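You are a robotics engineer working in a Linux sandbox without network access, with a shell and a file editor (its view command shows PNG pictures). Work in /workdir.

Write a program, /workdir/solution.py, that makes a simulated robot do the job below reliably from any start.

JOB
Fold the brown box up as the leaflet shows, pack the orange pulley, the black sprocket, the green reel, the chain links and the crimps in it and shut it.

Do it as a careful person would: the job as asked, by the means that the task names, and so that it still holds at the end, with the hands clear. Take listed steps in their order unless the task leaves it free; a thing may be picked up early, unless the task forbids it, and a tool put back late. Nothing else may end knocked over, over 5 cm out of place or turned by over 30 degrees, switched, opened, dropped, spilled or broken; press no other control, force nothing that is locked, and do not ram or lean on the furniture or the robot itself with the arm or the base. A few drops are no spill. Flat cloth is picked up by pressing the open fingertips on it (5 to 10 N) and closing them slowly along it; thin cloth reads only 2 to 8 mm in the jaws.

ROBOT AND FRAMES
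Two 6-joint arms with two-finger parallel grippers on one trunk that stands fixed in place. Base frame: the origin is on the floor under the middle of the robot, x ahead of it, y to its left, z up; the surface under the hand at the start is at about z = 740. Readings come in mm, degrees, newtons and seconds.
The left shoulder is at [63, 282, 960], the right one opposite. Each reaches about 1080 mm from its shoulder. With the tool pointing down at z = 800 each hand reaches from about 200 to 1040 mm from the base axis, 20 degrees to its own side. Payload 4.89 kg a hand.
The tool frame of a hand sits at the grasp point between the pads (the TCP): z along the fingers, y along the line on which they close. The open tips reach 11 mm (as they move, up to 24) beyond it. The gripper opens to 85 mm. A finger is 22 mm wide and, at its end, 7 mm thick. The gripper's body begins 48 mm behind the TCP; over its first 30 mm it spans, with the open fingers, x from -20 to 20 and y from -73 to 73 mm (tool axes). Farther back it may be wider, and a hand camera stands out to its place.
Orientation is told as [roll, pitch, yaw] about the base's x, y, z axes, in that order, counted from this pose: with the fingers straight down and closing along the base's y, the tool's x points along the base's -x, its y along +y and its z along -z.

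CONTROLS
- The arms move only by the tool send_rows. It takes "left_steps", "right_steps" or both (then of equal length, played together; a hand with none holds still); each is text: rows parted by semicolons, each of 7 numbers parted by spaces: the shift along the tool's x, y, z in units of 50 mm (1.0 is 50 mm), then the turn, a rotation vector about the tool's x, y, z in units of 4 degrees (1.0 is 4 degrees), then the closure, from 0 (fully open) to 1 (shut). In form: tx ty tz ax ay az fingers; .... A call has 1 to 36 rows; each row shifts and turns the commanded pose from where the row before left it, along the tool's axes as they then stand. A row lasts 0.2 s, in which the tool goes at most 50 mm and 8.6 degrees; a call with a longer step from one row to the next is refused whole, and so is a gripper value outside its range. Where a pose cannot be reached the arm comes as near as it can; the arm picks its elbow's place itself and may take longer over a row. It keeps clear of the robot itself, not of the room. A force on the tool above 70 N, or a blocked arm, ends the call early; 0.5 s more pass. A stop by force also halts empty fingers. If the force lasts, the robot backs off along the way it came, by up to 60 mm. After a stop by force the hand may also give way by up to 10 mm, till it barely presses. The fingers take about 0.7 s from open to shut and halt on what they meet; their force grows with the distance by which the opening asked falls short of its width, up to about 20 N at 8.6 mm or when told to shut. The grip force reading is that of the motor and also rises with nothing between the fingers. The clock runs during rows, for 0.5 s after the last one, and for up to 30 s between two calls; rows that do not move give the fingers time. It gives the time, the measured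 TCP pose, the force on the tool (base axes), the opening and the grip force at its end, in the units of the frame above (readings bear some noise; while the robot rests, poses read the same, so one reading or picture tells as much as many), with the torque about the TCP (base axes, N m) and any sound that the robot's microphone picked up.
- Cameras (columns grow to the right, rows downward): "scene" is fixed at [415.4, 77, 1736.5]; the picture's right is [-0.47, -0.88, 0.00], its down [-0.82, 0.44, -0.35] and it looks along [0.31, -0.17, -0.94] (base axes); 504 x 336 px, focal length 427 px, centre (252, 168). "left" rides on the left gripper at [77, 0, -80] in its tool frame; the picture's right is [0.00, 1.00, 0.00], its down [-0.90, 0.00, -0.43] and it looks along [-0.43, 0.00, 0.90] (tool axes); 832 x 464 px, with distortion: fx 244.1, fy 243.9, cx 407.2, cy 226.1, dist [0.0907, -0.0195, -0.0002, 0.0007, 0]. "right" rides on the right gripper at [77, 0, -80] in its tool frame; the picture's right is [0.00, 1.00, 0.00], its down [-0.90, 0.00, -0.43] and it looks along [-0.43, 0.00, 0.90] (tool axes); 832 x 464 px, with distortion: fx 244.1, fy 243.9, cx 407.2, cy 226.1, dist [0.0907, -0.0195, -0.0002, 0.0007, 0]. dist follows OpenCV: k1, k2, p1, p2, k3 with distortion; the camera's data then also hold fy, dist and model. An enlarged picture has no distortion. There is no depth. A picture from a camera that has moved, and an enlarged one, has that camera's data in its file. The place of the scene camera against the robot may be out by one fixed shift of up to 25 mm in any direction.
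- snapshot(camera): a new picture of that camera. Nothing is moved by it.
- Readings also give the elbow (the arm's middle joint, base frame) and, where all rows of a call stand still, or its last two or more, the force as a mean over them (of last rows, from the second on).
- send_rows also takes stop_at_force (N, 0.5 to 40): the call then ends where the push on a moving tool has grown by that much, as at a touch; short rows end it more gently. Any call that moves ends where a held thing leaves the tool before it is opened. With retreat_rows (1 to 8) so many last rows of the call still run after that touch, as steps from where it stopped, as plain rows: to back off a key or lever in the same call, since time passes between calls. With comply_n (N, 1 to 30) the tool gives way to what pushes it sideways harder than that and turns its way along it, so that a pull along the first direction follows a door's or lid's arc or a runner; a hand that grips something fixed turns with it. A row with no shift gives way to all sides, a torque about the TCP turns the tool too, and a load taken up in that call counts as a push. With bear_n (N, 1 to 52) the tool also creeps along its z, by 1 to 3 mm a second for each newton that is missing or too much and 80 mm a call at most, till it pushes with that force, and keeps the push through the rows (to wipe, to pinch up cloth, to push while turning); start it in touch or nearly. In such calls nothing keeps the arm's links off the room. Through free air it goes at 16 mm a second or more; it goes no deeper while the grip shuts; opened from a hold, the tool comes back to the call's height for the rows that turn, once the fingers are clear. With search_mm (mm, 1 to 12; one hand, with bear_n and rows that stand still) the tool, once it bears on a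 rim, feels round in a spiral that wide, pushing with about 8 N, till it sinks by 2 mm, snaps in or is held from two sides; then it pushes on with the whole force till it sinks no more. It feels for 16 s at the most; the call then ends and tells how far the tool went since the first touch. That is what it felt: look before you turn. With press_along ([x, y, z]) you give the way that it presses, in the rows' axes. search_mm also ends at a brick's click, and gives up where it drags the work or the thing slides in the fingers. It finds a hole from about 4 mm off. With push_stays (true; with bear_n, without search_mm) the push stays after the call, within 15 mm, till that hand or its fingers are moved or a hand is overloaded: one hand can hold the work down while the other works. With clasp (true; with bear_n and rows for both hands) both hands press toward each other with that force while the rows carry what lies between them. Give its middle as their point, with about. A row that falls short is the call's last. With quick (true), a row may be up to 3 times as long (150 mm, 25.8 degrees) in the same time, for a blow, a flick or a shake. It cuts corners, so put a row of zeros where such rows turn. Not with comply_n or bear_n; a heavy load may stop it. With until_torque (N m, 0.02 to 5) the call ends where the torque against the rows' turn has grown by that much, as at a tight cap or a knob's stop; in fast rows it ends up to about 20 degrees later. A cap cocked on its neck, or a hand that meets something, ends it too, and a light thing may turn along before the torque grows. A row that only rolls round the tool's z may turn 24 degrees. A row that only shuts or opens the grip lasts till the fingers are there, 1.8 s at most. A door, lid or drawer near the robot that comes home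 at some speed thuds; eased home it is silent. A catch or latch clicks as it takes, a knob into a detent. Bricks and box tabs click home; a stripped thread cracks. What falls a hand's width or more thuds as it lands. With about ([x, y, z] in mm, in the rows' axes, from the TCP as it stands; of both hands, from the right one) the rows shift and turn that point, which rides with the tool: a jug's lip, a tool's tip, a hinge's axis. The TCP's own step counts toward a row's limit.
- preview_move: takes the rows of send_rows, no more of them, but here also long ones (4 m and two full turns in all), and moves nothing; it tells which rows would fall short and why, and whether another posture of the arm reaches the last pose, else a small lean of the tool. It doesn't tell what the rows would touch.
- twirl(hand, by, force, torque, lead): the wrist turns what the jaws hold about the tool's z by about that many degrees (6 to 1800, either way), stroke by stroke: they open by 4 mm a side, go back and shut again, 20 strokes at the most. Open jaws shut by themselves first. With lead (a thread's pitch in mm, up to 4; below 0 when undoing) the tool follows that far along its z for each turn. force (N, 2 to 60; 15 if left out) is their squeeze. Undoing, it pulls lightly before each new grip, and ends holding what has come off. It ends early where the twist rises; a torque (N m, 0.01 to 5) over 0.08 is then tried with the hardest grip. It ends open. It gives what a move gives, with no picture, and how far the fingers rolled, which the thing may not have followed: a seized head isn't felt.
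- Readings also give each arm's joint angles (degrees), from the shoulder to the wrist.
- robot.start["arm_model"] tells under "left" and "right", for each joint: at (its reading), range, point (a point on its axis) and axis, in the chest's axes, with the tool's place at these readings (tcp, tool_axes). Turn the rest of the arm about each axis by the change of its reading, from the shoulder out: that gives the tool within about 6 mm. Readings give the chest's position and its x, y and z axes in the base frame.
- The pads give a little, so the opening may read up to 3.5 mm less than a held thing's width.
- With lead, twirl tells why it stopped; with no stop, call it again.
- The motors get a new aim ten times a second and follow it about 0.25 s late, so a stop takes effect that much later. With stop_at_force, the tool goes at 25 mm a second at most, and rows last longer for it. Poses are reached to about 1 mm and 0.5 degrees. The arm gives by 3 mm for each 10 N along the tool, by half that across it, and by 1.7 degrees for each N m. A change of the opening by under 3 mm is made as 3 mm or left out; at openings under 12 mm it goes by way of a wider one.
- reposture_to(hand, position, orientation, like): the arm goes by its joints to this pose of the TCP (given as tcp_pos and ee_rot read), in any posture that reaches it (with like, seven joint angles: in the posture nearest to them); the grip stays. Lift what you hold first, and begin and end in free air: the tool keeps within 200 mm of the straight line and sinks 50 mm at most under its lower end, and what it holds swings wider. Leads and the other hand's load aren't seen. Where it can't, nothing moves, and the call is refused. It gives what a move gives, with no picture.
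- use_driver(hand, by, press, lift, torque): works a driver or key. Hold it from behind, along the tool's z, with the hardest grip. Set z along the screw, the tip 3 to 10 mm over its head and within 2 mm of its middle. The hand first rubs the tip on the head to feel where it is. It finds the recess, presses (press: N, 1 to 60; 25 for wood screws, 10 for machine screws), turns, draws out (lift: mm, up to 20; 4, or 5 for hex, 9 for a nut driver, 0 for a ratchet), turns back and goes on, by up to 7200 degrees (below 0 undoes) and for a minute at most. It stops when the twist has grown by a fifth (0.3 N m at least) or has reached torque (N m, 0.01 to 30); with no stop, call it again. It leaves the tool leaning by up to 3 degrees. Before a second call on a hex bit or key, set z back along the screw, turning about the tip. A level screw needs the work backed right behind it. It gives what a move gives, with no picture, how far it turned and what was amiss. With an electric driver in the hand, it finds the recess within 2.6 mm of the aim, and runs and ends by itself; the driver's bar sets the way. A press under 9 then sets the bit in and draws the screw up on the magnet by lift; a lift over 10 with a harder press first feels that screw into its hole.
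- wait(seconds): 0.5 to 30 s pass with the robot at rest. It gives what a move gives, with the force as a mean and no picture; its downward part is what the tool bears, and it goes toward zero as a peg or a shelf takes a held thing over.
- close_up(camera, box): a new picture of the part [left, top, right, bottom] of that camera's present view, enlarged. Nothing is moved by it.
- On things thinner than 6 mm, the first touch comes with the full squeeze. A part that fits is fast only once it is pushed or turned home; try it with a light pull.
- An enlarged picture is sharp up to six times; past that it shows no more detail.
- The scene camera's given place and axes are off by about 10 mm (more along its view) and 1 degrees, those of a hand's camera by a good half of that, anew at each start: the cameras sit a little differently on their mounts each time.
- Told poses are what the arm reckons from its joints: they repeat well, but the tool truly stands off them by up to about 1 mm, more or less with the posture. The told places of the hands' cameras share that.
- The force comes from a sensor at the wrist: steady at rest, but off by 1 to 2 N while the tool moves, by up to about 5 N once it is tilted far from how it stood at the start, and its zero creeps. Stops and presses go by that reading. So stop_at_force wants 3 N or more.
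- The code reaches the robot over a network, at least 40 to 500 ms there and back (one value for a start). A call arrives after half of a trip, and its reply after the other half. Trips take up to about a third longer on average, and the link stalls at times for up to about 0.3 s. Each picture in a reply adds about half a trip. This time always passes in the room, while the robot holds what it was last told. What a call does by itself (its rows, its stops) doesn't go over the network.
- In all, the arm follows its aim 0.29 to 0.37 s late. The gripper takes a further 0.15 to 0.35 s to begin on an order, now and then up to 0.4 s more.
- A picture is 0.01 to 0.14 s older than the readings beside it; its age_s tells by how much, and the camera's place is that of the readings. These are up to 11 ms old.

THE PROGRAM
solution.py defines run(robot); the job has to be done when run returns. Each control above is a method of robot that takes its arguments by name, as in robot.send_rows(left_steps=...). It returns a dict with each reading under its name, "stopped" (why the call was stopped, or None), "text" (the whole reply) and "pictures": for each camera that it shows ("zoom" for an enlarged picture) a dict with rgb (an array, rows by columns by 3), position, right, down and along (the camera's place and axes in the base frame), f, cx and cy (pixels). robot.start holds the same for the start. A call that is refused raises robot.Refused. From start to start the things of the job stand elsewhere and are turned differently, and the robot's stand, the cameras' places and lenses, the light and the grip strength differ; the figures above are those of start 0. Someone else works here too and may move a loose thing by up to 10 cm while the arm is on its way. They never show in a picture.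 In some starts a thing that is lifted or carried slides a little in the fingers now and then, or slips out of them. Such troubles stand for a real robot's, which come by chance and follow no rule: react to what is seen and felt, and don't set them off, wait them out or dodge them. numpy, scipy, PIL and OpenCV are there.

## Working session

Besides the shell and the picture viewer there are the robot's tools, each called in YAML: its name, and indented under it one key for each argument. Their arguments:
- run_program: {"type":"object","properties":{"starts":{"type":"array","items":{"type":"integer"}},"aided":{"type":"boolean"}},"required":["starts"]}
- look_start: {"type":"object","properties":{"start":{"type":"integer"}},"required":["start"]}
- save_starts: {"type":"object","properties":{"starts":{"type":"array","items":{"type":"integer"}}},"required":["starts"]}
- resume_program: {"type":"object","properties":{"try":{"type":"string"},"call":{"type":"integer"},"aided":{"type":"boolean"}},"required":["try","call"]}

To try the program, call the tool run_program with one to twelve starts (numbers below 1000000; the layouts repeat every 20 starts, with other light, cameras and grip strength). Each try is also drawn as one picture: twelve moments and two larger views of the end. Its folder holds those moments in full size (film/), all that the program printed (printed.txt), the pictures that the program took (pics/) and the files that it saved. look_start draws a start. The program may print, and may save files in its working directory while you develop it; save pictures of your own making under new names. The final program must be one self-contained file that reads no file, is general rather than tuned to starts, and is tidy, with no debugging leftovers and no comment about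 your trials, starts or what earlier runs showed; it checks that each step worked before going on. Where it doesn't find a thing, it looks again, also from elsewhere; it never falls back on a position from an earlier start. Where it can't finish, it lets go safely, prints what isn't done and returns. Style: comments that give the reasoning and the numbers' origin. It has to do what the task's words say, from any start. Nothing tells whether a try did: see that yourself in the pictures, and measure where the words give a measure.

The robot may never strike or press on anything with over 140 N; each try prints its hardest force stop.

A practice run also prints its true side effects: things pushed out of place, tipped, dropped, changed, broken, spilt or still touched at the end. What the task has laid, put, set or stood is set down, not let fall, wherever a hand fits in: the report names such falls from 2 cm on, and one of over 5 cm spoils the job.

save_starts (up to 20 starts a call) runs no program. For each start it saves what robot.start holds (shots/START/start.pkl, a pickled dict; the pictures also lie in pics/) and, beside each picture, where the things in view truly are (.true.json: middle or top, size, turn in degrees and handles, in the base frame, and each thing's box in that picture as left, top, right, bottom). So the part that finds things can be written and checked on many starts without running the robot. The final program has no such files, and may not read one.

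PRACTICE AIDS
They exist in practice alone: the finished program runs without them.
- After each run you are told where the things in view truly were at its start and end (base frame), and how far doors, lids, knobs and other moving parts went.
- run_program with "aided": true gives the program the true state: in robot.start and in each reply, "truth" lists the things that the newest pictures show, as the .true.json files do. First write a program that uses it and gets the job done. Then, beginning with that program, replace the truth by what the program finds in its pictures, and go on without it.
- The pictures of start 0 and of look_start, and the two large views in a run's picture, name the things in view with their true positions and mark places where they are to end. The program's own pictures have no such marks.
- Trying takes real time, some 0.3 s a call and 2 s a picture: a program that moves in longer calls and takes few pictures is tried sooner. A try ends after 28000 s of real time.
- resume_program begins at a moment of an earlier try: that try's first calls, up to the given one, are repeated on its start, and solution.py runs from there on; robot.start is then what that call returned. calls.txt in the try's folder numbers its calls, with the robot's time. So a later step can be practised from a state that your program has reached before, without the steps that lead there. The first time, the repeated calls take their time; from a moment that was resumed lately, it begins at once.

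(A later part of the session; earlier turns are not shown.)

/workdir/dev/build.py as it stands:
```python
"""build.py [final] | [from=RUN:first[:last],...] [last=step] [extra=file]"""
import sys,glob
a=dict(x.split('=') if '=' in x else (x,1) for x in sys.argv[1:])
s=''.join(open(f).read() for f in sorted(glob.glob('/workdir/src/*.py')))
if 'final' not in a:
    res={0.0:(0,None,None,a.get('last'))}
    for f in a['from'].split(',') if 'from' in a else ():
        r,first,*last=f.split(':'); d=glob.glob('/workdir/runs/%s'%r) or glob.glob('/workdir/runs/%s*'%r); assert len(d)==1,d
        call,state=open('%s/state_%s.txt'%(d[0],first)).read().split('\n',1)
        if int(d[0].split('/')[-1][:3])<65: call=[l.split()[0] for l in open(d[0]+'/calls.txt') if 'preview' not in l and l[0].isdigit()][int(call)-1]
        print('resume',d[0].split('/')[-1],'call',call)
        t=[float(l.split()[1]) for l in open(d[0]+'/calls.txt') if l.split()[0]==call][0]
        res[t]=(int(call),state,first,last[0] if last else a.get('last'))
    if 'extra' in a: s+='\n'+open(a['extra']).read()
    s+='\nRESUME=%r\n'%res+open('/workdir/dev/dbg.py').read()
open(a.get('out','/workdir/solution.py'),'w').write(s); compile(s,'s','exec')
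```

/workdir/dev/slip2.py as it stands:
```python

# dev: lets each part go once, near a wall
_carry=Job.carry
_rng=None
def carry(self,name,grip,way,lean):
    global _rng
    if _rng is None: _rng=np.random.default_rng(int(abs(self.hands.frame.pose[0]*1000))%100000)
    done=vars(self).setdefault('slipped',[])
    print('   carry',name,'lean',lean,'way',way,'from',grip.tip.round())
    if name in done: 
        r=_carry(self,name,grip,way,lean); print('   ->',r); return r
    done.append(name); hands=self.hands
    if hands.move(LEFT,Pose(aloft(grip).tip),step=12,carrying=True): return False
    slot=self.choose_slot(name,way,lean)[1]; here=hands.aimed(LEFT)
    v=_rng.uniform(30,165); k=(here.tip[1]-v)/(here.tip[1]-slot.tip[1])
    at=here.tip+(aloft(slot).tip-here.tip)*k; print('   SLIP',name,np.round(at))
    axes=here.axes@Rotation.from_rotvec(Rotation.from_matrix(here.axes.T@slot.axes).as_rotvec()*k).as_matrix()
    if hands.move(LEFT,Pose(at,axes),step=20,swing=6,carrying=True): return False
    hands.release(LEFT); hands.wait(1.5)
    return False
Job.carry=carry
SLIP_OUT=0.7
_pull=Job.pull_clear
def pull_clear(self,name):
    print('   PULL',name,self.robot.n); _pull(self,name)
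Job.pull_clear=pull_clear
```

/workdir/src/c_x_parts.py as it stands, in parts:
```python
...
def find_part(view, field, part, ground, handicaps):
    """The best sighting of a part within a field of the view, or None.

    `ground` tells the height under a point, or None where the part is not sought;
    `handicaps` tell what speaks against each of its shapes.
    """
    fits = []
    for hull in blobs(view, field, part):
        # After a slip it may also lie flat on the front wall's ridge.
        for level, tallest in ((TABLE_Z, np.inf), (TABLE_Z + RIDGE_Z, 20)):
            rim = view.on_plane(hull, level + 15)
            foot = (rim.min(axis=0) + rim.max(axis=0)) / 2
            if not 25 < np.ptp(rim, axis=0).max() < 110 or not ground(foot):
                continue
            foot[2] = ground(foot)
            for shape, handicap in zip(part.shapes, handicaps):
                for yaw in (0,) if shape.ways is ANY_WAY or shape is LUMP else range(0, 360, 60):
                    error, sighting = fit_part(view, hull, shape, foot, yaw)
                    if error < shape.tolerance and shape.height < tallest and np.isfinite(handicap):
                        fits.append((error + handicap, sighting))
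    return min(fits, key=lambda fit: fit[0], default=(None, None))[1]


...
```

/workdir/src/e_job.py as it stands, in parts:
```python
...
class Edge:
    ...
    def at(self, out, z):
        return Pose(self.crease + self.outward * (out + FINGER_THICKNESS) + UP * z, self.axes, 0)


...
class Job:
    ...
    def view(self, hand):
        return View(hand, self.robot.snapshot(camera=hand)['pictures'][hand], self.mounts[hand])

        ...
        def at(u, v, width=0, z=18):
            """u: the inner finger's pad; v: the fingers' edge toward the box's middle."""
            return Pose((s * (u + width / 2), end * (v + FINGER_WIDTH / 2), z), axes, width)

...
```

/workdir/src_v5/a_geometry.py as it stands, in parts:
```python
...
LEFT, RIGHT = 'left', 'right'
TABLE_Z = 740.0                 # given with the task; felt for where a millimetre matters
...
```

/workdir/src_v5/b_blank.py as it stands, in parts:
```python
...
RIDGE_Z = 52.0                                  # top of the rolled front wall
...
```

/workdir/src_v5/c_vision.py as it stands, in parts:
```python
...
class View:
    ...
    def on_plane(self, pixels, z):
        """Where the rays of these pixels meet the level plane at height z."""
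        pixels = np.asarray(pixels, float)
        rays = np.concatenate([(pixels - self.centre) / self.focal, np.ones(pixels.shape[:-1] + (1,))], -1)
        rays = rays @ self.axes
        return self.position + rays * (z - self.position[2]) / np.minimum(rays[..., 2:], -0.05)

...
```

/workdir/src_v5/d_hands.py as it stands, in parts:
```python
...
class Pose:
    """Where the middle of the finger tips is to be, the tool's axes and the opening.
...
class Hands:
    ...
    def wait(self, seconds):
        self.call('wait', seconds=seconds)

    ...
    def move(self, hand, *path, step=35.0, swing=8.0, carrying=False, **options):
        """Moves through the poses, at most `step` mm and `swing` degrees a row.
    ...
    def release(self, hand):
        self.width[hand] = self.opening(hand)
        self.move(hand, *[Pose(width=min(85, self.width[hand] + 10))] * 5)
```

```bash
cd /workdir; python3 - <<'EOF'
def rep(a,b):
    global s
    assert s.count(a)==1,a
    s=s.replace(a,b)
p='/workdir/src/c_x_parts.py'; s=open(p).read()
rep('''        # After a slip it may also lie flat on the front wall's ridge.
        for level, tallest in ((TABLE_Z, np.inf), (TABLE_Z + RIDGE_Z, 20)):
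            rim = view.on_plane(hull, level + 15)
''','''        for level in (0, RIDGE_Z):
            rim = view.on_plane(hull, TABLE_Z + level + 15)
''')
rep('''                    if error < shape.tolerance and shape.height < tallest and np.isfinite(handicap):
''','''                    # On the ridge it can only lie flat, and has to fit closely: lit card may pass for it there.
                    believed = shape.height < 20 and error < 1.2 if level else error < shape.tolerance
                    if believed and np.isfinite(handicap):
''')
rep('''    `ground` tells the height under a point, or None where the part is not sought;
    `handicaps` tell what speaks against each of its shapes.
''','''    `ground` tells the height under a point, or None where the part is not sought; after a slip
    it may also lie on the front wall's ridge. `handicaps` tell what speaks against each shape.
''')
open(p,'w').write(s)
s=open('/workdir/dev/slip2.py').read()
rep("    v=_rng.uniform(30,165); k=","    ridge=_rng.uniform()<0.3; v=78.3 if ridge else _rng.uniform(0,175); k=")
rep("    hands.release(LEFT); hands.wait(1.5)","    if ridge: hands.move(LEFT,Pose((*at[:2],56)),step=2,stop_at_force=4,carrying=True)\n    hands.release(LEFT); hands.wait(1.5)")
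open('/workdir/dev/slip3.py','w').write(s)
EOF
python3 dev/build.py extra=dev/slip3.py
```

```text
(no output)
```

run_program:
  starts: [320,321,322,323,324,325,327,328]
  aided: true

```text
start 320: the program ran to its end; ended at 1219 s after 533 calls; force stops 0; side effects: none; picture: runs/087_start320/film.png
truly, at the start (base frame, mm): brown box middle [753.0, -186.0, 741.0], turned 174.0 degrees; orange pulley middle [665.0, 170.0, 758.0], turned -90.0 degrees; brown box inside top [752.0, -187.0, 743.0], turned 174.0 degrees; black sprocket middle [705.0, 90.0, 758.0], turned -90.0 degrees; green reel middle [750.0, 170.0, 759.0], turned -90.0 degrees; chain links middle [795.0, 90.0, 759.0], turned -90.0 degrees; crimps middle [840.0, 170.0, 759.0], turned -90.0 degrees; brown box right back ear middle [629.0, -278.0, 741.0], turned to 0.0 degrees (shut 90.0, open 0.0); brown box right side middle [640.0, -173.0, 741.0], turned to 0.0 degrees (shut 90.0, open 0.0); brown box back wall middle [741.0, -291.0, 741.0], turned to -0.0 degrees (shut 90.0, open 0.0); brown box right lid wing middle [628.0, -383.0, 741.0], turned to 0.0 degrees (shut 90.0, open 0.0); brown box right front ear middle [652.0, -67.0, 741.0], turned to -0.0 degrees (shut 90.0, open 0.0); brown box lid middle [731.0, -391.0, 741.0], turned to 0.0 degrees (shut 90.0, open 0.0); brown box front wall middle [764.0, -80.0, 741.0], turned to -0.0 degrees (shut 90.0, open 0.0); box leaflet middle [966.0, -164.0, 885.0], turned -90.0 degrees; brown box left back ear middle [854.0, -302.0, 741.0], turned to 0.0 degrees (shut 90.0, open 0.0)
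truly, at the end (base frame, mm): brown box lid middle [635.0, -106.0, 787.0], turned to 91.5 degrees (shut 90.0, open 0.0); brown box wall top middle [637.0, -22.0, 790.0], turned to 80.8 degrees (shut 90.0, open 0.0); brown box right lid wing middle [550.0, -101.0, 768.0], turned to 87.8 degrees (shut 90.0, open 0.0); brown box right side middle [546.0, -99.0, 766.0], turned to 89.5 degrees (shut 90.0, open 0.0); brown box inner wall middle [636.0, -26.0, 767.0], turned to 98.2 degrees (shut 90.0, open 0.0); brown box lid flap middle [636.0, -30.0, 765.0], turned to 88.9 degrees (shut 90.0, open 0.0); brown box front wall middle [637.0, -19.0, 766.0], turned to 89.5 degrees (shut 90.0, open 0.0); brown box right back ear middle [571.0, -177.0, 766.0], turned to 92.1 degrees (shut 90.0, open 0.0); brown box back wall middle [633.0, -182.0, 766.0], turned to 90.4 degrees (shut 90.0, open 0.0); brown box left side middle [724.0, -103.0, 766.0], turned to 89.5 degrees (shut 90.0, open 0.0); goods board middle [750.0, 130.0, 745.0], turned -90.0 degrees; box leaflet middle [966.0, -164.0, 885.0], turned -90.0 degrees
truly, parts that move: brown box right back ear turns from 90 (shut) to 0 (open) degrees: 0 at the start, -10.7 to 172 on the way, 92.1 at the end; brown box right side turns from 90 (shut) to 0 (open) degrees: 0 at the start, -0.4 to 139.6 on the way, 89.5 at the end; brown box back wall turns from 90 (shut) to 0 (open) degrees: -0 at the start, -0.1 to 90.4 on the way, 90.4 at the end; brown box right lid wing turns from 90 (shut) to 0 (open) degrees: 0 at the start, -3.8 to 111.3 on the way, 87.8 at the end; brown box right front ear turns from 90 (shut) to 0 (open) degrees: -0 at the start, -10.7 to 166.9 on the way, 89.6 at the end; brown box lid turns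 from 90 (shut) to 0 (open) degrees: 0 at the start, -3.8 to 91.5 on the way, 91.5 at the end; brown box front wall turns from 90 (shut) to 0 (open) degrees: -0 at the start, -0 to 90.6 on the way, 89.5 at the end; brown box left back ear turns from 90 (shut) to 0 (open) degrees: 0 at the start, -12.7 to 172 on the way, 92.1 at the end

start 321: the program ran to its end; ended at 1084 s after 449 calls; force stops 0; side effects: none; picture: runs/087_start321/film.png
truly, at the start (base frame, mm): brown box middle [740.0, -181.0, 741.0], turned 167.0 degrees; orange pulley middle [665.0, 170.0, 758.0], turned -90.0 degrees; brown box inside top [740.0, -182.0, 743.0], turned 167.0 degrees; black sprocket middle [705.0, 90.0, 758.0], turned -90.0 degrees; green reel middle [750.0, 170.0, 759.0], turned -90.0 degrees; chain links middle [795.0, 90.0, 759.0], turned -90.0 degrees; crimps middle [840.0, 170.0, 759.0], turned -90.0 degrees; brown box right back ear middle [606.0, -258.0, 741.0], turned to 0.0 degrees (shut 90.0, open 0.0); brown box right side middle [630.0, -155.0, 741.0], turned to 0.0 degrees (shut 90.0, open 0.0); brown box right lid wing middle [592.0, -361.0, 741.0], turned to 0.0 degrees (shut 90.0, open 0.0); brown box back wall middle [716.0, -284.0, 741.0], turned to -0.0 degrees (shut 90.0, open 0.0); brown box lid middle [693.0, -382.0, 741.0], turned to 0.0 degrees (shut 90.0, open 0.0); brown box right front ear middle [655.0, -51.0, 741.0], turned to -0.0 degrees (shut 90.0, open 0.0); brown box front wall middle [764.0, -78.0, 741.0], turned to -0.0 degrees (shut 90.0, open 0.0); brown box lid flap middle [672.0, -475.0, 741.0], turned to 0.0 degrees (shut 90.0, open 0.0); brown box left back ear middle [826.0, -309.0, 741.0],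 turned to 0.0 degrees (shut 90.0, open 0.0)
truly, at the end (base frame, mm): brown box lid middle [636.0, -105.0, 786.0], turned to 92.0 degrees (shut 90.0, open 0.0); brown box wall top middle [635.0, -22.0, 790.0], turned to 85.6 degrees (shut 90.0, open 0.0); brown box right lid wing middle [551.0, -103.0, 768.0], turned to 87.8 degrees (shut 90.0, open 0.0); brown box right side middle [547.0, -100.0, 766.0], turned to 89.5 degrees (shut 90.0, open 0.0); brown box inner wall middle [635.0, -25.0, 766.0], turned to 93.5 degrees (shut 90.0, open 0.0); brown box lid flap middle [635.0, -29.0, 763.0], turned to 88.4 degrees (shut 90.0, open 0.0); brown box front wall middle [635.0, -18.0, 766.0], turned to 89.4 degrees (shut 90.0, open 0.0); brown box back wall middle [636.0, -181.0, 766.0], turned to 90.5 degrees (shut 90.0, open 0.0); brown box left side middle [725.0, -100.0, 766.0], turned to 89.5 degrees (shut 90.0, open 0.0); goods board middle [750.0, 130.0, 745.0], turned -90.0 degrees; box leaflet middle [971.0, -152.0, 885.0], turned -90.0 degrees
truly, parts that move: brown box right back ear turns from 90 (shut) to 0 (open) degrees: 0 at the start, -8 to 172 on the way, 92 at the end; brown box right side turns from 90 (shut) to 0 (open) degrees: 0 at the start, -0.3 to 138.4 on the way, 89.5 at the end; brown box right lid wing turns from 90 (shut) to 0 (open) degrees: 0 at the start, -2.4 to 111.9 on the way, 87.8 at the end; brown box back wall turns from 90 (shut) to 0 (open) degrees: -0 at the start, -0.1 to 90.5 on the way, 90.5 at the end; brown box lid turns from 90 (shut) to 0 (open) degrees: 0 at the start, -2.3 to 92 on the way, 92 at the end; brown box right front ear turns from 90 (shut) to 0 (open) degrees: -0 at the start, -8 to 164.3 on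 the way, 89.6 at the end; brown box front wall turns from 90 (shut) to 0 (open) degrees: -0 at the start, -0 to 90.6 on the way, 89.4 at the end; brown box lid flap turns from 90 (shut) to 0 (open) degrees: 0 at the start, 0 to 140 on the way, 88.4 at the end

start 322: the program ran to its end; ended at 1055 s after 474 calls; force stops 0; side effects: none; picture: runs/087_start322/film.png
truly, at the start (base frame, mm): brown box middle [828.0, -193.0, 741.0], turned -176.0 degrees; orange pulley middle [765.0, 170.0, 758.0], turned -90.0 degrees; brown box inside top [828.0, -194.0, 743.0], turned -176.0 degrees; black sprocket middle [805.0, 90.0, 758.0], turned -90.0 degrees; green reel middle [850.0, 170.0, 759.0], turned -90.0 degrees; chain links middle [895.0, 90.0, 759.0], turned -90.0 degrees; crimps middle [940.0, 170.0, 759.0], turned -90.0 degrees; brown box right side middle [715.0, -201.0, 741.0], turned to 0.0 degrees (shut 90.0, open 0.0); brown box right front ear middle [707.0, -94.0, 741.0], turned to -0.0 degrees (shut 90.0, open 0.0); brown box right back ear middle [723.0, -306.0, 741.0], turned to 0.0 degrees (shut 90.0, open 0.0); brown box front wall middle [820.0, -87.0, 741.0], turned to -0.0 degrees (shut 90.0, open 0.0); brown box wall top middle [817.0, -60.0, 741.0], turned to -0.0 degrees (shut 90.0, open 0.0); brown box back wall middle [836.0, -298.0, 741.0], turned to -0.0 degrees (shut 90.0, open 0.0); brown box inner wall middle [815.0, -33.0, 741.0], turned to 0.0 degrees (shut 90.0, open 0.0); brown box right lid wing middle [742.0, -409.0, 741.0], turned to 0.0 degrees (shut 90.0, open 0.0); brown box lid middle [844.0, -398.0, 741.0], turned to 0.0 degrees (shut 90.0, open 0.0)
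truly, at the end (base frame, mm): brown box lid middle [737.0, -102.0, 786.0], turned to 92.0 degrees (shut 90.0, open 0.0); brown box wall top middle [735.0, -19.0, 790.0], turned to 80.4 degrees (shut 90.0, open 0.0); brown box right lid wing middle [652.0, -102.0, 768.0], turned to 87.8 degrees (shut 90.0, open 0.0); brown box right side middle [648.0, -100.0, 766.0], turned to 89.6 degrees (shut 90.0, open 0.0); brown box inner wall middle [735.0, -23.0, 767.0], turned to 98.6 degrees (shut 90.0, open 0.0); brown box lid flap middle [735.0, -26.0, 763.0], turned to 88.3 degrees (shut 90.0, open 0.0); brown box front wall middle [735.0, -15.0, 766.0], turned to 89.5 degrees (shut 90.0, open 0.0); brown box right back ear middle [677.0, -175.0, 766.0], turned to 94.5 degrees (shut 90.0, open 0.0); brown box back wall middle [739.0, -179.0, 766.0], turned to 90.5 degrees (shut 90.0, open 0.0); brown box left side middle [826.0, -95.0, 766.0], turned to 89.5 degrees (shut 90.0, open 0.0); goods board middle [850.0, 130.0, 745.0], turned -90.0 degrees; box leaflet middle [1075.0, -184.0, 885.0], turned -89.0 degrees
truly, parts that move: brown box right side turns from 90 (shut) to 0 (open) degrees: 0 at the start, -0.1 to 138.8 on the way, 89.6 at the end; brown box right front ear turns from 90 (shut) to 0 (open) degrees: -0 at the start, -8.9 to 164.9 on the way, 89.6 at the end; brown box right back ear turns from 90 (shut) to 0 (open) degrees: 0 at the start, -8.9 to 172 on the way, 94.5 at the end; brown box front wall turns from 90 (shut) to 0 (open) degrees: -0 at the start, -0 to 90.7 on the way, 89.5 at the end; brown box wall top turns from 90 (shut) to 0 (open) degrees: -0 at the start, -0 to 80.5 on the way, 80.4 at the end; brown box back wall turns from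 90 (shut) to 0 (open) degrees: -0 at the start, -0.1 to 90.5 on the way, 90.5 at the end; brown box inner wall turns from 90 (shut) to 0 (open) degrees: 0 at the start, 0 to 123.4 on the way, 98.6 at the end; brown box right lid wing turns from 90 (shut) to 0 (open) degrees: 0 at the start, 0 to 112.3 on the way, 87.8 at the end

start 323: the program ran to its end; ended at 1136 s after 500 calls; force stops 0; side effects: chain links was let fall 4 cm into its place; picture: runs/087_start323/film.png
truly, at the start (base frame, mm): brown box middle [745.0, -199.0, 741.0], turned -180.0 degrees; orange pulley middle [665.0, 170.0, 758.0], turned -90.0 degrees; brown box inside top [745.0, -200.0, 743.0], turned -180.0 degrees; black sprocket middle [705.0, 90.0, 758.0], turned -90.0 degrees; green reel middle [750.0, 170.0, 759.0], turned -90.0 degrees; chain links middle [795.0, 90.0, 759.0], turned -90.0 degrees; crimps middle [840.0, 170.0, 759.0], turned -90.0 degrees; brown box right side middle [632.0, -199.0, 741.0], turned to 0.0 degrees (shut 90.0, open 0.0); brown box right front ear middle [631.0, -92.0, 741.0], turned to -0.0 degrees (shut 90.0, open 0.0); brown box right back ear middle [632.0, -304.0, 741.0], turned to 0.0 degrees (shut 90.0, open 0.0); brown box front wall middle [745.0, -93.0, 741.0], turned to -0.0 degrees (shut 90.0, open 0.0); brown box wall top middle [744.0, -66.0, 741.0], turned to -0.0 degrees (shut 90.0, open 0.0); brown box back wall middle [745.0, -305.0, 741.0], turned to -0.0 degrees (shut 90.0, open 0.0); brown box inner wall middle [744.0, -39.0, 741.0], turned to 0.0 degrees (shut 90.0, open 0.0); goods board middle [750.0, 130.0, 745.0], turned -90.0 degrees; brown box right lid wing middle [643.0, -408.0, 741.0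], turned to 0.0 degrees (shut 90.0, open 0.0)
truly, at the end (base frame, mm): brown box lid middle [635.0, -105.0, 786.0], turned to 92.0 degrees (shut 90.0, open 0.0); brown box wall top middle [633.0, -22.0, 790.0], turned to 80.4 degrees (shut 90.0, open 0.0); brown box right lid wing middle [550.0, -104.0, 768.0], turned to 87.8 degrees (shut 90.0, open 0.0); brown box right side middle [546.0, -102.0, 766.0], turned to 89.5 degrees (shut 90.0, open 0.0); brown box inner wall middle [633.0, -26.0, 767.0], turned to 98.7 degrees (shut 90.0, open 0.0); brown box lid flap middle [633.0, -29.0, 763.0], turned to 88.4 degrees (shut 90.0, open 0.0); brown box front wall middle [633.0, -19.0, 766.0], turned to 89.5 degrees (shut 90.0, open 0.0); brown box right back ear middle [574.0, -179.0, 766.0], turned to 92.4 degrees (shut 90.0, open 0.0); brown box back wall middle [636.0, -182.0, 766.0], turned to 90.5 degrees (shut 90.0, open 0.0); brown box left side middle [724.0, -99.0, 766.0], turned to 89.7 degrees (shut 90.0, open 0.0); goods board middle [750.0, 130.0, 745.0], turned -90.0 degrees; box leaflet middle [972.0, -122.0, 885.0], turned -88.0 degrees
truly, parts that move: brown box right side turns from 90 (shut) to 0 (open) degrees: 0 at the start, -0.1 to 139 on the way, 89.5 at the end; brown box right front ear turns from 90 (shut) to 0 (open) degrees: -0 at the start, -9.4 to 164.2 on the way, 89.6 at the end; brown box right back ear turns from 90 (shut) to 0 (open) degrees: 0 at the start, -9.4 to 172 on the way, 92.4 at the end; brown box front wall turns from 90 (shut) to 0 (open) degrees: -0 at the start, -0 to 90.7 on the way, 89.5 at the end; brown box wall top turns from 90 (shut) to 0 (open) degrees: -0 at the start, -0 to 80.5 on the way, 80.4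 at the end; brown box back wall turns from 90 (shut) to 0 (open) degrees: -0 at the start, -0.1 to 90.5 on the way, 90.5 at the end; brown box inner wall turns from 90 (shut) to 0 (open) degrees: 0 at the start, 0 to 123.3 on the way, 98.7 at the end; brown box right lid wing turns from 90 (shut) to 0 (open) degrees: 0 at the start, 0 to 112.1 on the way, 87.8 at the end

start 324: the program ran to its end; ended at 1125 s after 469 calls; force stops 0; side effects: none; picture: runs/087_start324/film.png
truly, at the start (base frame, mm): brown box middle [738.0, -177.0, 741.0], turned 171.0 degrees; orange pulley middle [665.0, 170.0, 758.0], turned -90.0 degrees; brown box inside top [738.0, -179.0, 743.0], turned 171.0 degrees; black sprocket middle [705.0, 90.0, 758.0], turned -90.0 degrees; green reel middle [750.0, 170.0, 759.0], turned -90.0 degrees; chain links middle [795.0, 90.0, 759.0], turned -90.0 degrees; crimps middle [840.0, 170.0, 759.0], turned -90.0 degrees; brown box back wall middle [721.0, -281.0, 741.0], turned to -0.0 degrees (shut 90.0, open 0.0); brown box right back ear middle [610.0, -262.0, 741.0], turned to 0.0 degrees (shut 90.0, open 0.0); brown box lid middle [705.0, -380.0, 741.0], turned to 0.0 degrees (shut 90.0, open 0.0); brown box right side middle [626.0, -159.0, 741.0], turned to 0.0 degrees (shut 90.0, open 0.0); brown box right lid wing middle [603.0, -367.0, 741.0], turned to 0.0 degrees (shut 90.0, open 0.0); brown box left back ear middle [832.0, -299.0, 741.0], turned to 0.0 degrees (shut 90.0, open 0.0); brown box left lid wing middle [806.0, -400.0, 741.0], turned to 0.0 degrees (shut 90.0, open 0.0); brown box left side middle [850.0, -195.0, 741.0], turned to 0.0 degrees (shut 90.0, open 0.0); box leaflet middle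 [966.0, -173.0, 885.0], turned -92.0 degrees
truly, at the end (base frame, mm): brown box inside top [636.0, -103.0, 743.0], turned -180.0 degrees; brown box lid middle [636.0, -106.0, 786.0], turned to 92.0 degrees (shut 90.0, open 0.0); brown box wall top middle [635.0, -23.0, 790.0], turned to 81.1 degrees (shut 90.0, open 0.0); brown box right lid wing middle [551.0, -104.0, 768.0], turned to 87.8 degrees (shut 90.0, open 0.0); brown box right side middle [547.0, -102.0, 766.0], turned to 89.6 degrees (shut 90.0, open 0.0); brown box inner wall middle [635.0, -26.0, 767.0], turned to 97.9 degrees (shut 90.0, open 0.0); brown box lid flap middle [635.0, -30.0, 763.0], turned to 88.3 degrees (shut 90.0, open 0.0); brown box front wall middle [635.0, -19.0, 766.0], turned to 89.5 degrees (shut 90.0, open 0.0); brown box right back ear middle [574.0, -179.0, 766.0], turned to 92.6 degrees (shut 90.0, open 0.0); brown box back wall middle [636.0, -183.0, 766.0], turned to 90.5 degrees (shut 90.0, open 0.0); brown box left side middle [725.0, -100.0, 766.0], turned to 89.5 degrees (shut 90.0, open 0.0); goods board middle [750.0, 130.0, 745.0], turned -90.0 degrees; box leaflet middle [966.0, -173.0, 885.0], turned -92.0 degrees
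truly, parts that move: brown box back wall turns from 90 (shut) to 0 (open) degrees: -0 at the start, -0.1 to 90.5 on the way, 90.5 at the end; brown box right back ear turns from 90 (shut) to 0 (open) degrees: 0 at the start, -9.3 to 172 on the way, 92.6 at the end; brown box lid turns from 90 (shut) to 0 (open) degrees: 0 at the start, -3.1 to 92 on the way, 92 at the end; brown box right side turns from 90 (shut) to 0 (open) degrees: 0 at the start, -0.2 to 139 on the way, 89.6 at the end; brown box right lid wing turns from 90 (shut) to 0 (open) degrees: 0 at the start, -3.4 to 112.4 on the way, 87.8 at the end; brown box left back ear turns from 90 (shut) to 0 (open) degrees: 0 at the start, -9.7 to 172 on the way, 92.3 at the end; brown box left lid wing turns from 90 (shut) to 0 (open) degrees: 0 at the start, 0 to 147.5 on the way, 87.8 at the end; brown box left side turns from 90 (shut) to 0 (open) degrees: 0 at the start, 0 to 139.2 on the way, 89.5 at the end

start 325: the program ran to its end; ended at 1179 s after 499 calls; force stops 0; side effects: none; picture: runs/087_start325/film.png
truly, at the start (base frame, mm): brown box middle [719.0, -168.0, 741.0], turned 178.0 degrees; orange pulley middle [665.0, 170.0, 758.0], turned -90.0 degrees; brown box inside top [719.0, -170.0, 743.0], turned 178.0 degrees; black sprocket middle [705.0, 90.0, 758.0], turned -90.0 degrees; green reel middle [750.0, 170.0, 759.0], turned -90.0 degrees; chain links middle [795.0, 90.0, 759.0], turned -90.0 degrees; crimps middle [840.0, 170.0, 759.0], turned -90.0 degrees; brown box right back ear middle [602.0, -270.0, 741.0], turned to 0.0 degrees (shut 90.0, open 0.0); brown box back wall middle [715.0, -274.0, 741.0], turned to -0.0 degrees (shut 90.0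, open 0.0); brown box right lid wing middle [609.0, -374.0, 741.0], turned to 0.0 degrees (shut 90.0, open 0.0); brown box lid middle [712.0, -374.0, 741.0], turned to 0.0 degrees (shut 90.0, open 0.0); brown box right side middle [606.0, -164.0, 741.0], turned to 0.0 degrees (shut 90.0, open 0.0); goods board middle [750.0, 130.0, 745.0], turned -90.0 degrees; duster middle [824.0, 429.0, 760.0], its own corners [[754.0, 343.0, 741.0], [852.0, 386.0, 741.0], [919.0, 548.0, 758.0], [801.0, 362.0, 798.0]], 27% lying open; brown box left back ear middle [828.0, -277.0, 741.0], turned to 0.0 degrees (shut 90.0, open 0.0); brown box left lid wing middle [815.0, -381.0, 741.0], turned to 0.0 degrees (shut 90.0, open 0.0)
truly, at the end (base frame, mm): brown box lid middle [637.0, -106.0, 786.0], turned to 92.0 degrees (shut 90.0, open 0.0); brown box wall top middle [636.0, -23.0, 790.0], turned to 80.4 degrees (shut 90.0, open 0.0); brown box right lid wing middle [551.0, -104.0, 768.0], turned to 87.8 degrees (shut 90.0, open 0.0); brown box right side middle [547.0, -102.0, 766.0], turned to 89.6 degrees (shut 90.0, open 0.0); brown box inner wall middle [636.0, -27.0, 767.0], turned to 98.6 degrees (shut 90.0, open 0.0); brown box lid flap middle [636.0, -30.0, 763.0], turned to 88.4 degrees (shut 90.0, open 0.0); brown box front wall middle [636.0, -20.0, 766.0], turned to 89.5 degrees (shut 90.0, open 0.0); brown box right back ear middle [575.0, -179.0, 766.0], turned to 92.6 degrees (shut 90.0, open 0.0); brown box back wall middle [637.0, -183.0, 766.0], turned to 90.5 degrees (shut 90.0, open 0.0); brown box left side middle [726.0, -101.0, 766.0], turned to 89.5 degrees (shut 90.0, open 0.0); goods board middle [750.0, 130.0, 745.0], turned -90.0 degrees; box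 leaflet middle [971.0, -199.0, 885.0], turned -88.0 degrees
truly, parts that move: brown box right back ear turns from 90 (shut) to 0 (open) degrees: 0 at the start, -10.2 to 172 on the way, 92.6 at the end; brown box back wall turns from 90 (shut) to 0 (open) degrees: -0 at the start, -0.2 to 90.5 on the way, 90.5 at the end; brown box right lid wing turns from 90 (shut) to 0 (open) degrees: 0 at the start, 0 to 113.1 on the way, 87.8 at the end; brown box lid turns from 90 (shut) to 0 (open) degrees: 0 at the start, -2.1 to 92 on the way, 92 at the end; brown box right side turns from 90 (shut) to 0 (open) degrees: 0 at the start, -0.5 to 139.4 on the way, 89.6 at the end; brown box left back ear turns from 90 (shut) to 0 (open) degrees: 0 at the start, -12.2 to 172 on the way, 92 at the end; brown box left lid wing turns from 90 (shut) to 0 (open) degrees: 0 at the start, 0 to 148.9 on the way, 88.2 at the end; brown box lid flap turns from 90 (shut) to 0 (open) degrees: 0 at the start, 0 to 142.9 on the way, 88.4 at the end

start 327: the program ran to its end; ended at 1188 s after 460 calls; force stops 0; side effects: spare sprocket was dropped, not set down; spare crimps was dropped, not set down; black sprocket was let fall 5 cm into its place; crimps was let fall 6 cm into its place; picture: runs/087_start327/film.png
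truly, at the start (base frame, mm): brown box middle [642.0, -109.0, 741.0], turned -178.0 degrees; orange pulley middle [565.0, 220.0, 758.0], turned -90.0 degrees; brown box inside top [642.0, -111.0, 743.0], turned -178.0 degrees; black sprocket middle [605.0, 140.0, 758.0], turned -90.0 degrees; green reel middle [650.0, 220.0, 759.0], turned -90.0 degrees; chain links middle [695.0, 140.0, 759.0], turned -90.0 degrees; crimps middle [740.0, 220.0, 759.0], turned -90.0 degrees; brown box back wall middle [646.0, -215.0, 741.0], turned to -0.0 degrees (shut 90.0, open 0.0); brown box right side middle [529.0, -114.0, 741.0], turned to 0.0 degrees (shut 90.0, open 0.0); brown box right back ear middle [533.0, -219.0, 741.0], turned to 0.0 degrees (shut 90.0, open 0.0); box leaflet middle [869.0, -88.0, 885.0], turned -90.0 degrees; brown box left side middle [755.0, -105.0, 741.0], turned to 0.0 degrees (shut 90.0, open 0.0); brown box front wall middle [638.0, -3.0, 741.0], turned to -0.0 degrees (shut 90.0, open 0.0); brown box left back ear middle [759.0, -210.0, 741.0], turned to 0.0 degrees (shut 90.0, open 0.0); brown box wall top middle [636.0, 24.0, 741.0], turned to -0.0 degrees (shut 90.0, open 0.0); brown box right front ear middle [525.0, -6.0, 741.0], turned to -0.0 degrees (shut 90.0, open 0.0)
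truly, at the end (base frame, mm): brown box lid middle [536.0, -55.0, 786.0], turned to 92.0 degrees (shut 90.0, open 0.0); brown box wall top middle [531.0, 28.0, 790.0], turned to 85.6 degrees (shut 90.0, open 0.0); brown box right lid wing middle [450.0, -57.0, 768.0], turned to 87.8 degrees (shut 90.0, open 0.0); brown box right side middle [446.0, -55.0, 766.0], turned to 89.6 degrees (shut 90.0, open 0.0); brown box inner wall middle [532.0, 24.0, 766.0], turned to 93.6 degrees (shut 90.0, open 0.0); brown box lid flap middle [532.0, 21.0, 763.0], turned to 88.4 degrees (shut 90.0, open 0.0); brown box front wall middle [531.0, 31.0, 766.0], turned to 89.4 degrees (shut 90.0, open 0.0); brown box right back ear middle [477.0, -130.0, 766.0], turned to 94.2 degrees (shut 90.0, open 0.0); brown box back wall middle [540.0, -132.0, 766.0], turned to 90.5 degrees (shut 90.0, open 0.0); brown box left side middle [625.0, -46.0, 766.0], turned to 89.6 degrees (shut 90.0, open 0.0); goods board middle [650.0, 180.0, 745.0], turned -90.0 degrees; box leaflet middle [869.0, -88.0, 885.0], turned -90.0 degrees
truly, parts that move: brown box back wall turns from 90 (shut) to 0 (open) degrees: -0 at the start, -0.2 to 90.5 on the way, 90.5 at the end; brown box right side turns from 90 (shut) to 0 (open) degrees: 0 at the start, -0.2 to 140 on the way, 89.6 at the end; brown box right back ear turns from 90 (shut) to 0 (open) degrees: 0 at the start, -11.4 to 172 on the way, 94.2 at the end; brown box left side turns from 90 (shut) to 0 (open) degrees: 0 at the start, 0 to 139.2 on the way, 89.6 at the end; brown box front wall turns from 90 (shut) to 0 (open) degrees: -0 at the start, -0 to 90.6 on the way, 89.4 at the end; brown box left back ear turns from 90 (shut) to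 0 (open) degrees: 0 at the start, -9.7 to 172 on the way, 93.1 at the end; brown box wall top turns from 90 (shut) to 0 (open) degrees: -0 at the start, -0 to 85.8 on the way, 85.6 at the end; brown box right front ear turns from 90 (shut) to 0 (open) degrees: -0 at the start, -11.4 to 165.1 on the way, 89.6 at the end

start 328: the program ran to its end; ended at 1088 s after 447 calls; force stops 0; side effects: spare crimps was dropped, not set down; chain links was let fall 5 cm into its place; crimps was let fall 5 cm into its place; picture: runs/087_start328/film.png
truly, at the start (base frame, mm): brown box middle [671.0, -188.0, 741.0], turned 173.0 degrees; orange pulley middle [615.0, 170.0, 758.0], turned -90.0 degrees; brown box inside top [671.0, -190.0, 743.0], turned 173.0 degrees; black sprocket middle [655.0, 90.0, 758.0], turned -90.0 degrees; green reel middle [700.0, 170.0, 759.0], turned -90.0 degrees; chain links middle [745.0, 90.0, 759.0], turned -90.0 degrees; crimps middle [790.0, 170.0, 759.0], turned -90.0 degrees; brown box back wall middle [658.0, -293.0, 741.0], turned to -0.0 degrees (shut 90.0, open 0.0); brown box lid middle [646.0, -393.0, 741.0], turned to 0.0 degrees (shut 90.0, open 0.0); brown box right back ear middle [546.0, -279.0, 741.0], turned to 0.0 degrees (shut 90.0, open 0.0); brown box right lid wing middle [544.0, -384.0, 741.0], turned to 0.0 degrees (shut 90.0, open 0.0); brown box left back ear middle [771.0, -306.0, 741.0], turned to 0.0 degrees (shut 90.0, open 0.0); brown box left lid wing middle [748.0, -409.0, 741.0], turned to 0.0 degrees (shut 90.0, open 0.0); brown box lid flap middle [635.0, -488.0, 741.0], turned to 0.0 degrees (shut 90.0, open 0.0); brown box right side middle [559.0, -175.0, 741.0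], turned to 0.0 degrees (shut 90.0, open 0.0); brown box left side middle [784.0, -202.0, 741.0], turned to 0.0 degrees (shut 90.0, open 0.0)
truly, at the end (base frame, mm): brown box lid middle [586.0, -107.0, 786.0], turned to 92.0 degrees (shut 90.0, open 0.0); brown box wall top middle [586.0, -24.0, 790.0], turned to 85.6 degrees (shut 90.0, open 0.0); brown box right lid wing middle [500.0, -104.0, 768.0], turned to 87.8 degrees (shut 90.0, open 0.0); brown box right side middle [496.0, -101.0, 766.0], turned to 89.6 degrees (shut 90.0, open 0.0); brown box inner wall middle [586.0, -27.0, 766.0], turned to 93.6 degrees (shut 90.0, open 0.0); brown box lid flap middle [586.0, -31.0, 763.0], turned to 88.3 degrees (shut 90.0, open 0.0); brown box front wall middle [586.0, -20.0, 766.0], turned to 89.4 degrees (shut 90.0, open 0.0); brown box right back ear middle [523.0, -178.0, 766.0], turned to 92.7 degrees (shut 90.0, open 0.0); brown box back wall middle [585.0, -183.0, 766.0], turned to 90.5 degrees (shut 90.0, open 0.0); brown box left side middle [675.0, -103.0, 766.0], turned to 89.5 degrees (shut 90.0, open 0.0); goods board middle [700.0, 130.0, 745.0], turned -90.0 degrees; box leaflet middle [923.0, -188.0, 885.0], turned -92.0 degrees
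truly, parts that move: brown box back wall turns from 90 (shut) to 0 (open) degrees: -0 at the start, -0.1 to 90.6 on the way, 90.5 at the end; brown box lid turns from 90 (shut) to 0 (open) degrees: 0 at the start, -4.4 to 92 on the way, 92 at the end; brown box right back ear turns from 90 (shut) to 0 (open) degrees: 0 at the start, -10.8 to 172 on the way, 92.7 at the end; brown box right lid wing turns from 90 (shut) to 0 (open) degrees: 0 at the start, -2.7 to 112.7 on the way, 87.8 at the end; brown box left back ear turns from 90 (shut) to 0 (open) degrees: 0 at the start, -9.7 to 172 on the way, 92.4 at the end; brown box left lid wing turns from 90 (shut) to 0 (open) degrees: 0 at the start, 0 to 147.5 on the way, 87.8 at the end; brown box lid flap turns from 90 (shut) to 0 (open) degrees: 0 at the start, 0 to 143.3 on the way, 88.3 at the end; brown box right side turns from 90 (shut) to 0 (open) degrees: 0 at the start, -0.2 to 139.7 on the way, 89.6 at the end
```

```bash
cd /workdir; for s in 323 327 328; do echo "## $s"; sed -n '/== pack/,/== shut/p' runs/087_start$s/printed.txt | grep -vE " l \(| out reel| out link| out crim\(2" | cut -c1-150 | awk '/SLIP/{n=0} {n++; if (n<12) print}'; done
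```

```text
## 323
== pack call 236 t 609
    239 out pull(39,268,10) e0.8 spro(77,186,10) e0.5 reel(123,265,10) e0.8 link(169,184,10) e2.1 y1 crim(216,264,10) e2.0 y-1
    242 out pull(28,240,10) e1.1
    245 out pull(27,239,10) e1.8
   carry orange pulley lean 15 way 75 from [ 27. 239.  15.]
   SLIP orange pulley [38. 98. 74.]
    257 in
    259 in
    261 in
    263 out pull(39,145,0) e1.2 spro(77,188,10) e0.6 reel(124,267,10) e0.5 link(168,187,10) e1.6 y-0 crim(216,265,10) e1.9 y-3
    266 out pull(41,146,0) e3.7
   > 270 ['transfer:1563', 'grasp:1519'] stopped in row 6 (left hand): the held thing left the tool; the commanded pose is now the 
    275 in
    277 in
    279 in
    281 out pull(48,113,0) spro(77,188,10) reel(124,266,10) link(168,185,10) crim(215,264,10)
   SLIP black sprocket [12. 78. 74.]
    317 in pull(45,-24,3) e0.1
    319 in pull(44,-24,3) e0.8
    321 in pull(44,-23,3) e0.8
    329 out spro(11,80,52) e1.0 reel(124,267,10) e0.5 link(170,186,10) e2.8 y3
   carry black sprocket lean 15 way 105 from [11. 80. 60.]
   -> True
    344 in pull(44,-24,3) e0.1 spro(-48,-22,3) e0.8
   carry green reel lean 15 way 75 from [124. 267.  15.]
   SLIP green reel [47. 78. 74.]
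    362 in pull(45,-24,3) e0.2 spro(-48,-22,3) e0.5
    364 in pull(44,-24,3) e0.7 spro(-49,-23,3) e0.2
    366 in pull(44,-23,3) e1.0
   carry green reel lean 15 way 0 from [46. 80. 57.]
   -> True
    385 in pull(45,-23,3) e0.2 spro(-48,-22,3) e0.8 reel(-0,-43,3) e0.6
    387 in pull(45,-24,3) e0.5 spro(-48,-22,3) e0.7 reel(-0,-43,3) e0.7
   carry green reel lean 15 way 90 from [ -0. -43.   8.]
   -> True
    402 in pull(45,-24,3) e0.4 spro(-48,-22,3) e0.8 reel(-0,-38,3) e0.5
   SLIP chain links [31. 34. 74.]
    419 in pull(45,-23,3) e0.5 spro(-48,-22,3) e0.7 reel(-0,-38,3) e0.6 link(32,34,3) e0.7 y0
   carry chain links lean 15 way 90 from [32. 34.  8.]
   -> True
    434 in pull(44,-23,3) e0.8 spro(-48,-22,3) e1.0 reel(-0,-38,3) e0.6 link(28,32,3) e1.0 y-2
   carry crimps lean 15 way 90 from [213. 264.  15.]
   SLIP crimps [ 56. 113.  74.]
    451 in pull(45,-23,3) e0.7 spro(-48,-22,3) e1.0 reel(-0,-38,3) e0.5 link(28,32,3) e0.9 y-1
    453 in pull(44,-24,3) e0.6 spro(-49,-23,3) e0.1 reel(-1,-39,3) e0.9 link(26,31,3) e0.6 y-1
    455 in pull(45,-23,3) e0.8 reel(-0,-37,3) e0.5 link(27,32,3) e0.3 y-1
    457 out crim(56,110,0) e2.0 y-1
    460 out crim(53,109,0) e2.2 y2
   carry crimps lean 15 way 0 from [ 53. 109.   5.]
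   -> True
    475 in pull(45,-24,3) e0.3 spro(-47,-22,3) e1.1 reel(-0,-38,3) e0.9 link(28,32,3) e1.2 y-1 crim(-25,25,3) e2.0 y-1
    477 in pull(45,-24,3) e0.4 spro(-47,-22,3) e1.1 reel(-0,-38,3) e0.5 link(28,32,3) e1.0 y1 crim(-25,25,3) e1.9 y-1
== shut_lid call 477 t 1051
## 327
== pack call 232 t 645
    235 out pull(46,268,10) e1.0 spro(81,186,10) e0.7 reel(130,263,10) e0.4 link(171,181,10) e0.9 y1 crim(222,259,10) e2.5 y-1
    238 out pull(44,267,10) e0.6
   carry orange pulley lean 15 way 90 from [ 44. 267.  15.]
   SLIP orange pulley [47. 78. 74.]
    251 in
    253 in
    255 in
    257 out spro(82,186,10) e0.6 reel(131,262,10) e1.1 link(172,181,10) e0.6 y-0 crim(223,259,10) e2.4 y-3
    259 out pull(48,78,52) e2.0 spro(83,186,10) e1.6 reel(131,264,10) e0.4 link(172,181,10) e0.9 y-3 crim(226,261,10) e6.2 y-3
   carry orange pulley lean 15 way 0 from [48. 78. 57.]
   -> True
    274 in pull(48,-25,3) e1.1
    276 out spro(83,185,10) e0.7 reel(132,263,10) e0.5 link(173,180,10) e0.9 y-1 crim(224,258,10) e2.8 y0
    279 out spro(82,186,10) e0.2
   SLIP black sprocket [-24.  18.  74.]
    291 in pull(47,-25,3) e0.7 spro(-24,18,3) e0.6
   carry black sprocket lean 15 way 120 from [-24.  18.  11.]
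   -> True
    306 in pull(47,-25,3) e0.4 spro(-48,-22,3) e0.6
   carry green reel lean 15 way 90 from [132. 263.  15.]
   SLIP green reel [ 74. 133.  74.]
    323 in pull(47,-25,3) e0.5 spro(-48,-22,3) e0.9
    325 in pull(47,-24,3) e0.6 spro(-49,-22,3) e0.9
    327 in pull(47,-24,3) e0.3
   carry green reel lean 15 way 0 from [ 74. 126.   5.]
   -> True
    347 in pull(48,-25,3) e0.9 spro(-48,-22,3) e1.1 reel(-3,-35,3) e1.1
   carry chain links lean 15 way 90 from [172. 181.  15.]
   SLIP chain links [74. 78. 74.]
    365 in pull(48,-25,3) e1.0 spro(-48,-22,3) e1.2 reel(-3,-35,3) e1.4
    367 in pull(47,-25,3) e1.0 spro(-48,-22,3) e1.4 reel(-3,-35,3) e1.3
    369 in pull(48,-24,3) e0.7 reel(-2,-34,3) e1.2
   carry chain links lean 0 way 90 from [125. 140.  12.]
   -> True
    389 in pull(48,-25,3) e0.5 spro(-48,-22,3) e1.1 reel(-2,-35,3) e1.2 link(36,33,3) e1.1 y-2
   carry crimps lean 15 way 90 from [222. 257.  15.]
   SLIP crimps [-9. 50. 74.]
    406 in pull(48,-25,3) e0.7 spro(-48,-22,3) e1.4 reel(-3,-35,3) e1.1 link(37,33,3) e2.0 y-4 crim(-8,50,3) e0.9 y-1
   PULL crimps 406
    413 in pull(47,-25,3) e0.3 spro(-48,-21,3) e1.0 reel(-3,-35,3) e0.8 link(37,33,3) e1.1 y-1 crim(-21,36,3) e1.1 y-3
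   PULL crimps 413
    420 in pull(48,-25,3) e1.3 spro(-48,-22,3) e1.2 reel(-2,-35,3) e1.3 link(37,33,3) e1.5 y-1 crim(-40,37,3) e1.9 y-2
   carry crimps lean 0 way 0 from [-40.  37.  12.]
   -> True
    435 in pull(47,-25,3) e0.5 spro(-48,-22,3) e1.1 reel(-3,-35,3) e0.9 link(37,33,3) e1.3 y-2 crim(-27,31,3) e1.6 y-2
    437 in pull(47,-25,3) e0.5 spro(-48,-21,3) e1.0 reel(-3,-35,3) e0.8 link(37,33,3) e1.2 y-1 crim(-27,31,3) e1.3 y-2
== shut_lid call 437 t 1096
## 328
== pack call 232 t 620
    235 out pull(28,272,10) e2.9 spro(69,191,10) e2.2 reel(113,272,10) e1.9 link(160,192,10) e2.6 y1 crim(205,273,10) e3.6 y-2
    238 out pull(27,271,10) e2.1
   carry orange pulley lean 15 way 75 from [ 27. 271.  15.]
   SLIP orange pulley [42. 57. 74.]
    250 in pull(45,17,3) e1.8
   carry orange pulley lean 15 way 105 from [45. 17.  8.]
   -> True
    265 in pull(48,-23,3) e2.0
    267 out spro(70,192,10) e2.3 reel(114,272,10) e2.0 link(161,193,10) e3.1 y0 crim(206,273,10) e3.6 y-1
    270 out spro(70,192,10) e2.0
   carry black sprocket lean 15 way 75 from [ 70. 192.  18.]
   SLIP black sprocket [ 7. 78. 74.]
    283 in pull(49,-23,3) e2.2
    285 in pull(48,-23,3) e2.3
    287 in pull(48,-23,3) e2.2
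    291 out spro(8,82,52) e3.2 link(163,193,10) e4.1 y-7
    294 out spro(8,80,52) e1.2
   carry black sprocket lean 15 way 105 from [ 8. 80. 60.]
   -> True
    309 in pull(49,-23,3) e2.1 spro(-48,-21,3) e2.6
   carry green reel lean 15 way 75 from [115. 273.  15.]
   SLIP green reel [41. 75. 74.]
    326 in pull(49,-23,3) e2.1 spro(-49,-21,3) e2.5 reel(42,35,3) e2.2
   carry green reel lean 15 way 150 from [42. 35.  8.]
   -> True
    341 in pull(49,-23,3) e2.1 spro(-49,-21,3) e2.5 reel(0,-36,3) e2.3
   carry chain links lean 15 way 90 from [161. 193.  15.]
   SLIP chain links [ 9.  8. 74.]
    358 in pull(49,-23,3) e2.7 spro(-48,-21,3) e2.9 reel(0,-36,3) e2.4 link(8,12,3) e5.5 y5
   carry chain links lean 15 way 90 from [ 8. 12.  8.]
   -> True
    373 in pull(49,-23,3) e2.3 spro(-48,-21,3) e2.8 reel(0,-36,3) e1.8 link(31,29,3) e2.2 y-1
   carry crimps lean 15 way 90 from [206. 272.  15.]
   SLIP crimps [-46.  15.  74.]
    390 in pull(49,-23,3) e2.2 reel(0,-36,3) e1.7 link(31,29,3) e2.0 y-0 crim(-46,16,3) e2.4 y3
   carry crimps lean 0 way 90 from [-46.  16.  12.]
   -> True
    405 in pull(49,-23,3) e2.5 spro(-47,-21,3) e2.3 reel(-0,-36,3) e1.5 link(31,29,3) e2.1 y-1 crim(-29,35,3) e2.5 y-0
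    407 in pull(49,-23,3) e2.2 spro(-48,-21,3) e2.1 reel(0,-36,3) e1.5 link(31,29,3) e2.0 y-1 crim(-29,35,3) e2.4 y-0
   carry crimps lean -15 way 90 from [-29.  35.   8.]
   -> True
    422 in pull(49,-23,3) e2.5 spro(-47,-22,3) e2.3 reel(0,-36,3) e1.8 link(31,29,3) e2.2 y-1 crim(-26,32,3) e3.0 y-1
    424 in pull(49,-23,3) e1.9 spro(-47,-21,3) e2.2 reel(0,-35,3) e1.5 link(32,29,3) e2.0 y-1 crim(-26,32,3) e2.5 y-1
== shut_lid call 424 t 999
```

```bash
cd /workdir; ls runs/080_start217 runs/087_start323 | head -40; for d in runs/07[0-9]_* runs/08[0-7]_*; do grep -qE "left the tool.*" $d/printed.txt 2>/dev/null && grep -E -A3 "carry:[0-9]+'\] stopped|lower:[0-9]+'\] stopped|grasp:[0-9]+'\] stopped" $d/printed.txt | grep -E "left the tool" | sed "s|^|$d|" | cut -c1-130; done | head -40
```

```text
runs/080_start217:
calls.txt
film
film.png
pics
printed.txt
solution.py

runs/087_start323:
calls.txt
film
film.png
log.pkl
pics
printed.txt
solution.py
state_fold_back_ears.txt
state_fold_front_ears.txt
state_fold_front_wall.txt
state_fold_lid_flaps.txt
state_fold_sides.txt
state_pack.txt
state_raise_back_wall.txt
state_shut_lid.txt
state_survey.txt
trace.txt
runs/082_start17   > 253 ['transfer:1533', 'carry:1670'] stopped in row 5 (left hand): the held thing left the tool; the commanded
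runs/083_start302   > 309 ['carry:1668', 'carry:1510'] stopped in row 3 (left hand): the held thing left the tool; the commanded p
runs/083_start306   > 495 ['carry:1668', 'carry:1510'] stopped in row 5 (left hand): the held thing left the tool; the commanded p
runs/083_start307   > 302 ['transfer:1532', 'grasp:1488'] stopped in row 6 (left hand): the held thing left the tool; the commande
runs/084_start306   > 336 ['transfer:1545', 'carry:1687'] stopped in row 6 (left hand): the held thing left the tool; the commande
runs/084_start308   > 327 ['transfer:1545', 'carry:1682'] stopped in row 5 (left hand): the held thing left the tool; the commande
runs/085_start306   > 344 ['transfer:1551', 'carry:1693'] stopped in row 5 (left hand): the held thing left the tool; the commande
runs/085_start309   > 406 ['transfer:1551', 'carry:1698'] stopped in row 4 (left hand): the held thing left the tool; the commande
runs/087_start321   > 283 ['transfer:1564', 'carry:1708'] stopped in row 5 (left hand): the held thing left the tool; the commande
runs/087_start323   > 270 ['transfer:1563', 'grasp:1519'] stopped in row 6 (left hand): the held thing left the tool; the commande
runs/087_start324   > 377 ['transfer:1564', 'carry:1713'] stopped in row 5 (left hand): the held thing left the tool; the commande
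runs/087_start324   > 416 ['transfer:1564', 'carry:1713'] stopped in row 17 (left hand): the held thing left the tool; the command
```

```bash
cd /workdir; rm -rf src_v6; cp -r src src_v6; python3 dev/build.py final; awk 'length>120{print FILENAME": "FNR}' solution.py; wc -l solution.py; python3 -m pyflakes solution.py 2>&1 | head; grep -nEi "debug|trial|start [0-9]|truth|open\(|print\(" solution.py; sed -n 296,316p src/e_job.py
```

```text
1694 solution.py
python3.13: No module named pyflakes
1690:        print('Stopped: %s. Not done: %s.' % (trouble, ', '.join(s.__name__.replace('_', ' ') for s in steps)))
1692:        print('The box is folded, packed and shut.')
                           for a in range(-15, 76, 15)], step=7)
        u, v = SIDE_U - radius, EAR_V + CARD / 2 + radius * cosd(75)
        path = [at(u, v, 8), at(u, v, 116 - u)]
        for a in range(90, 151, 15):
            u = SIDE_U - radius * sind(a) + CARD / 2 * cosd(a)
            path.append(at(u, EAR_V + radius * cosd(a) + CARD / 2 * sind(a), 116 - u - max(0, a - 105) / 3))
        hands.move(hand, *path, step=7)
        v = EAR_V - radius - 8
        hands.move(hand, *[at(SIDE_U - 1 - squeeze / 2, v, squeeze)] * 4, step=4)
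        hands.go(hand, at(70, v, 42), at(70, v, 42, z=85), step=12)

    def fold_ears(self, hand, end, axes, squeeze, viewpoint):
        for name, s in reversed(SIDES.items()):
            ear = name + (' front ear' if end > 0 else ' back ear')
            for _ in range(2):
                self.fold_ear(hand, s, end, axes, squeeze)
                if self.gauge(ear, 92, hand, viewpoint) > 60:
                    break
            else:
                raise Stuck('the %s does not fold' % ear)
```

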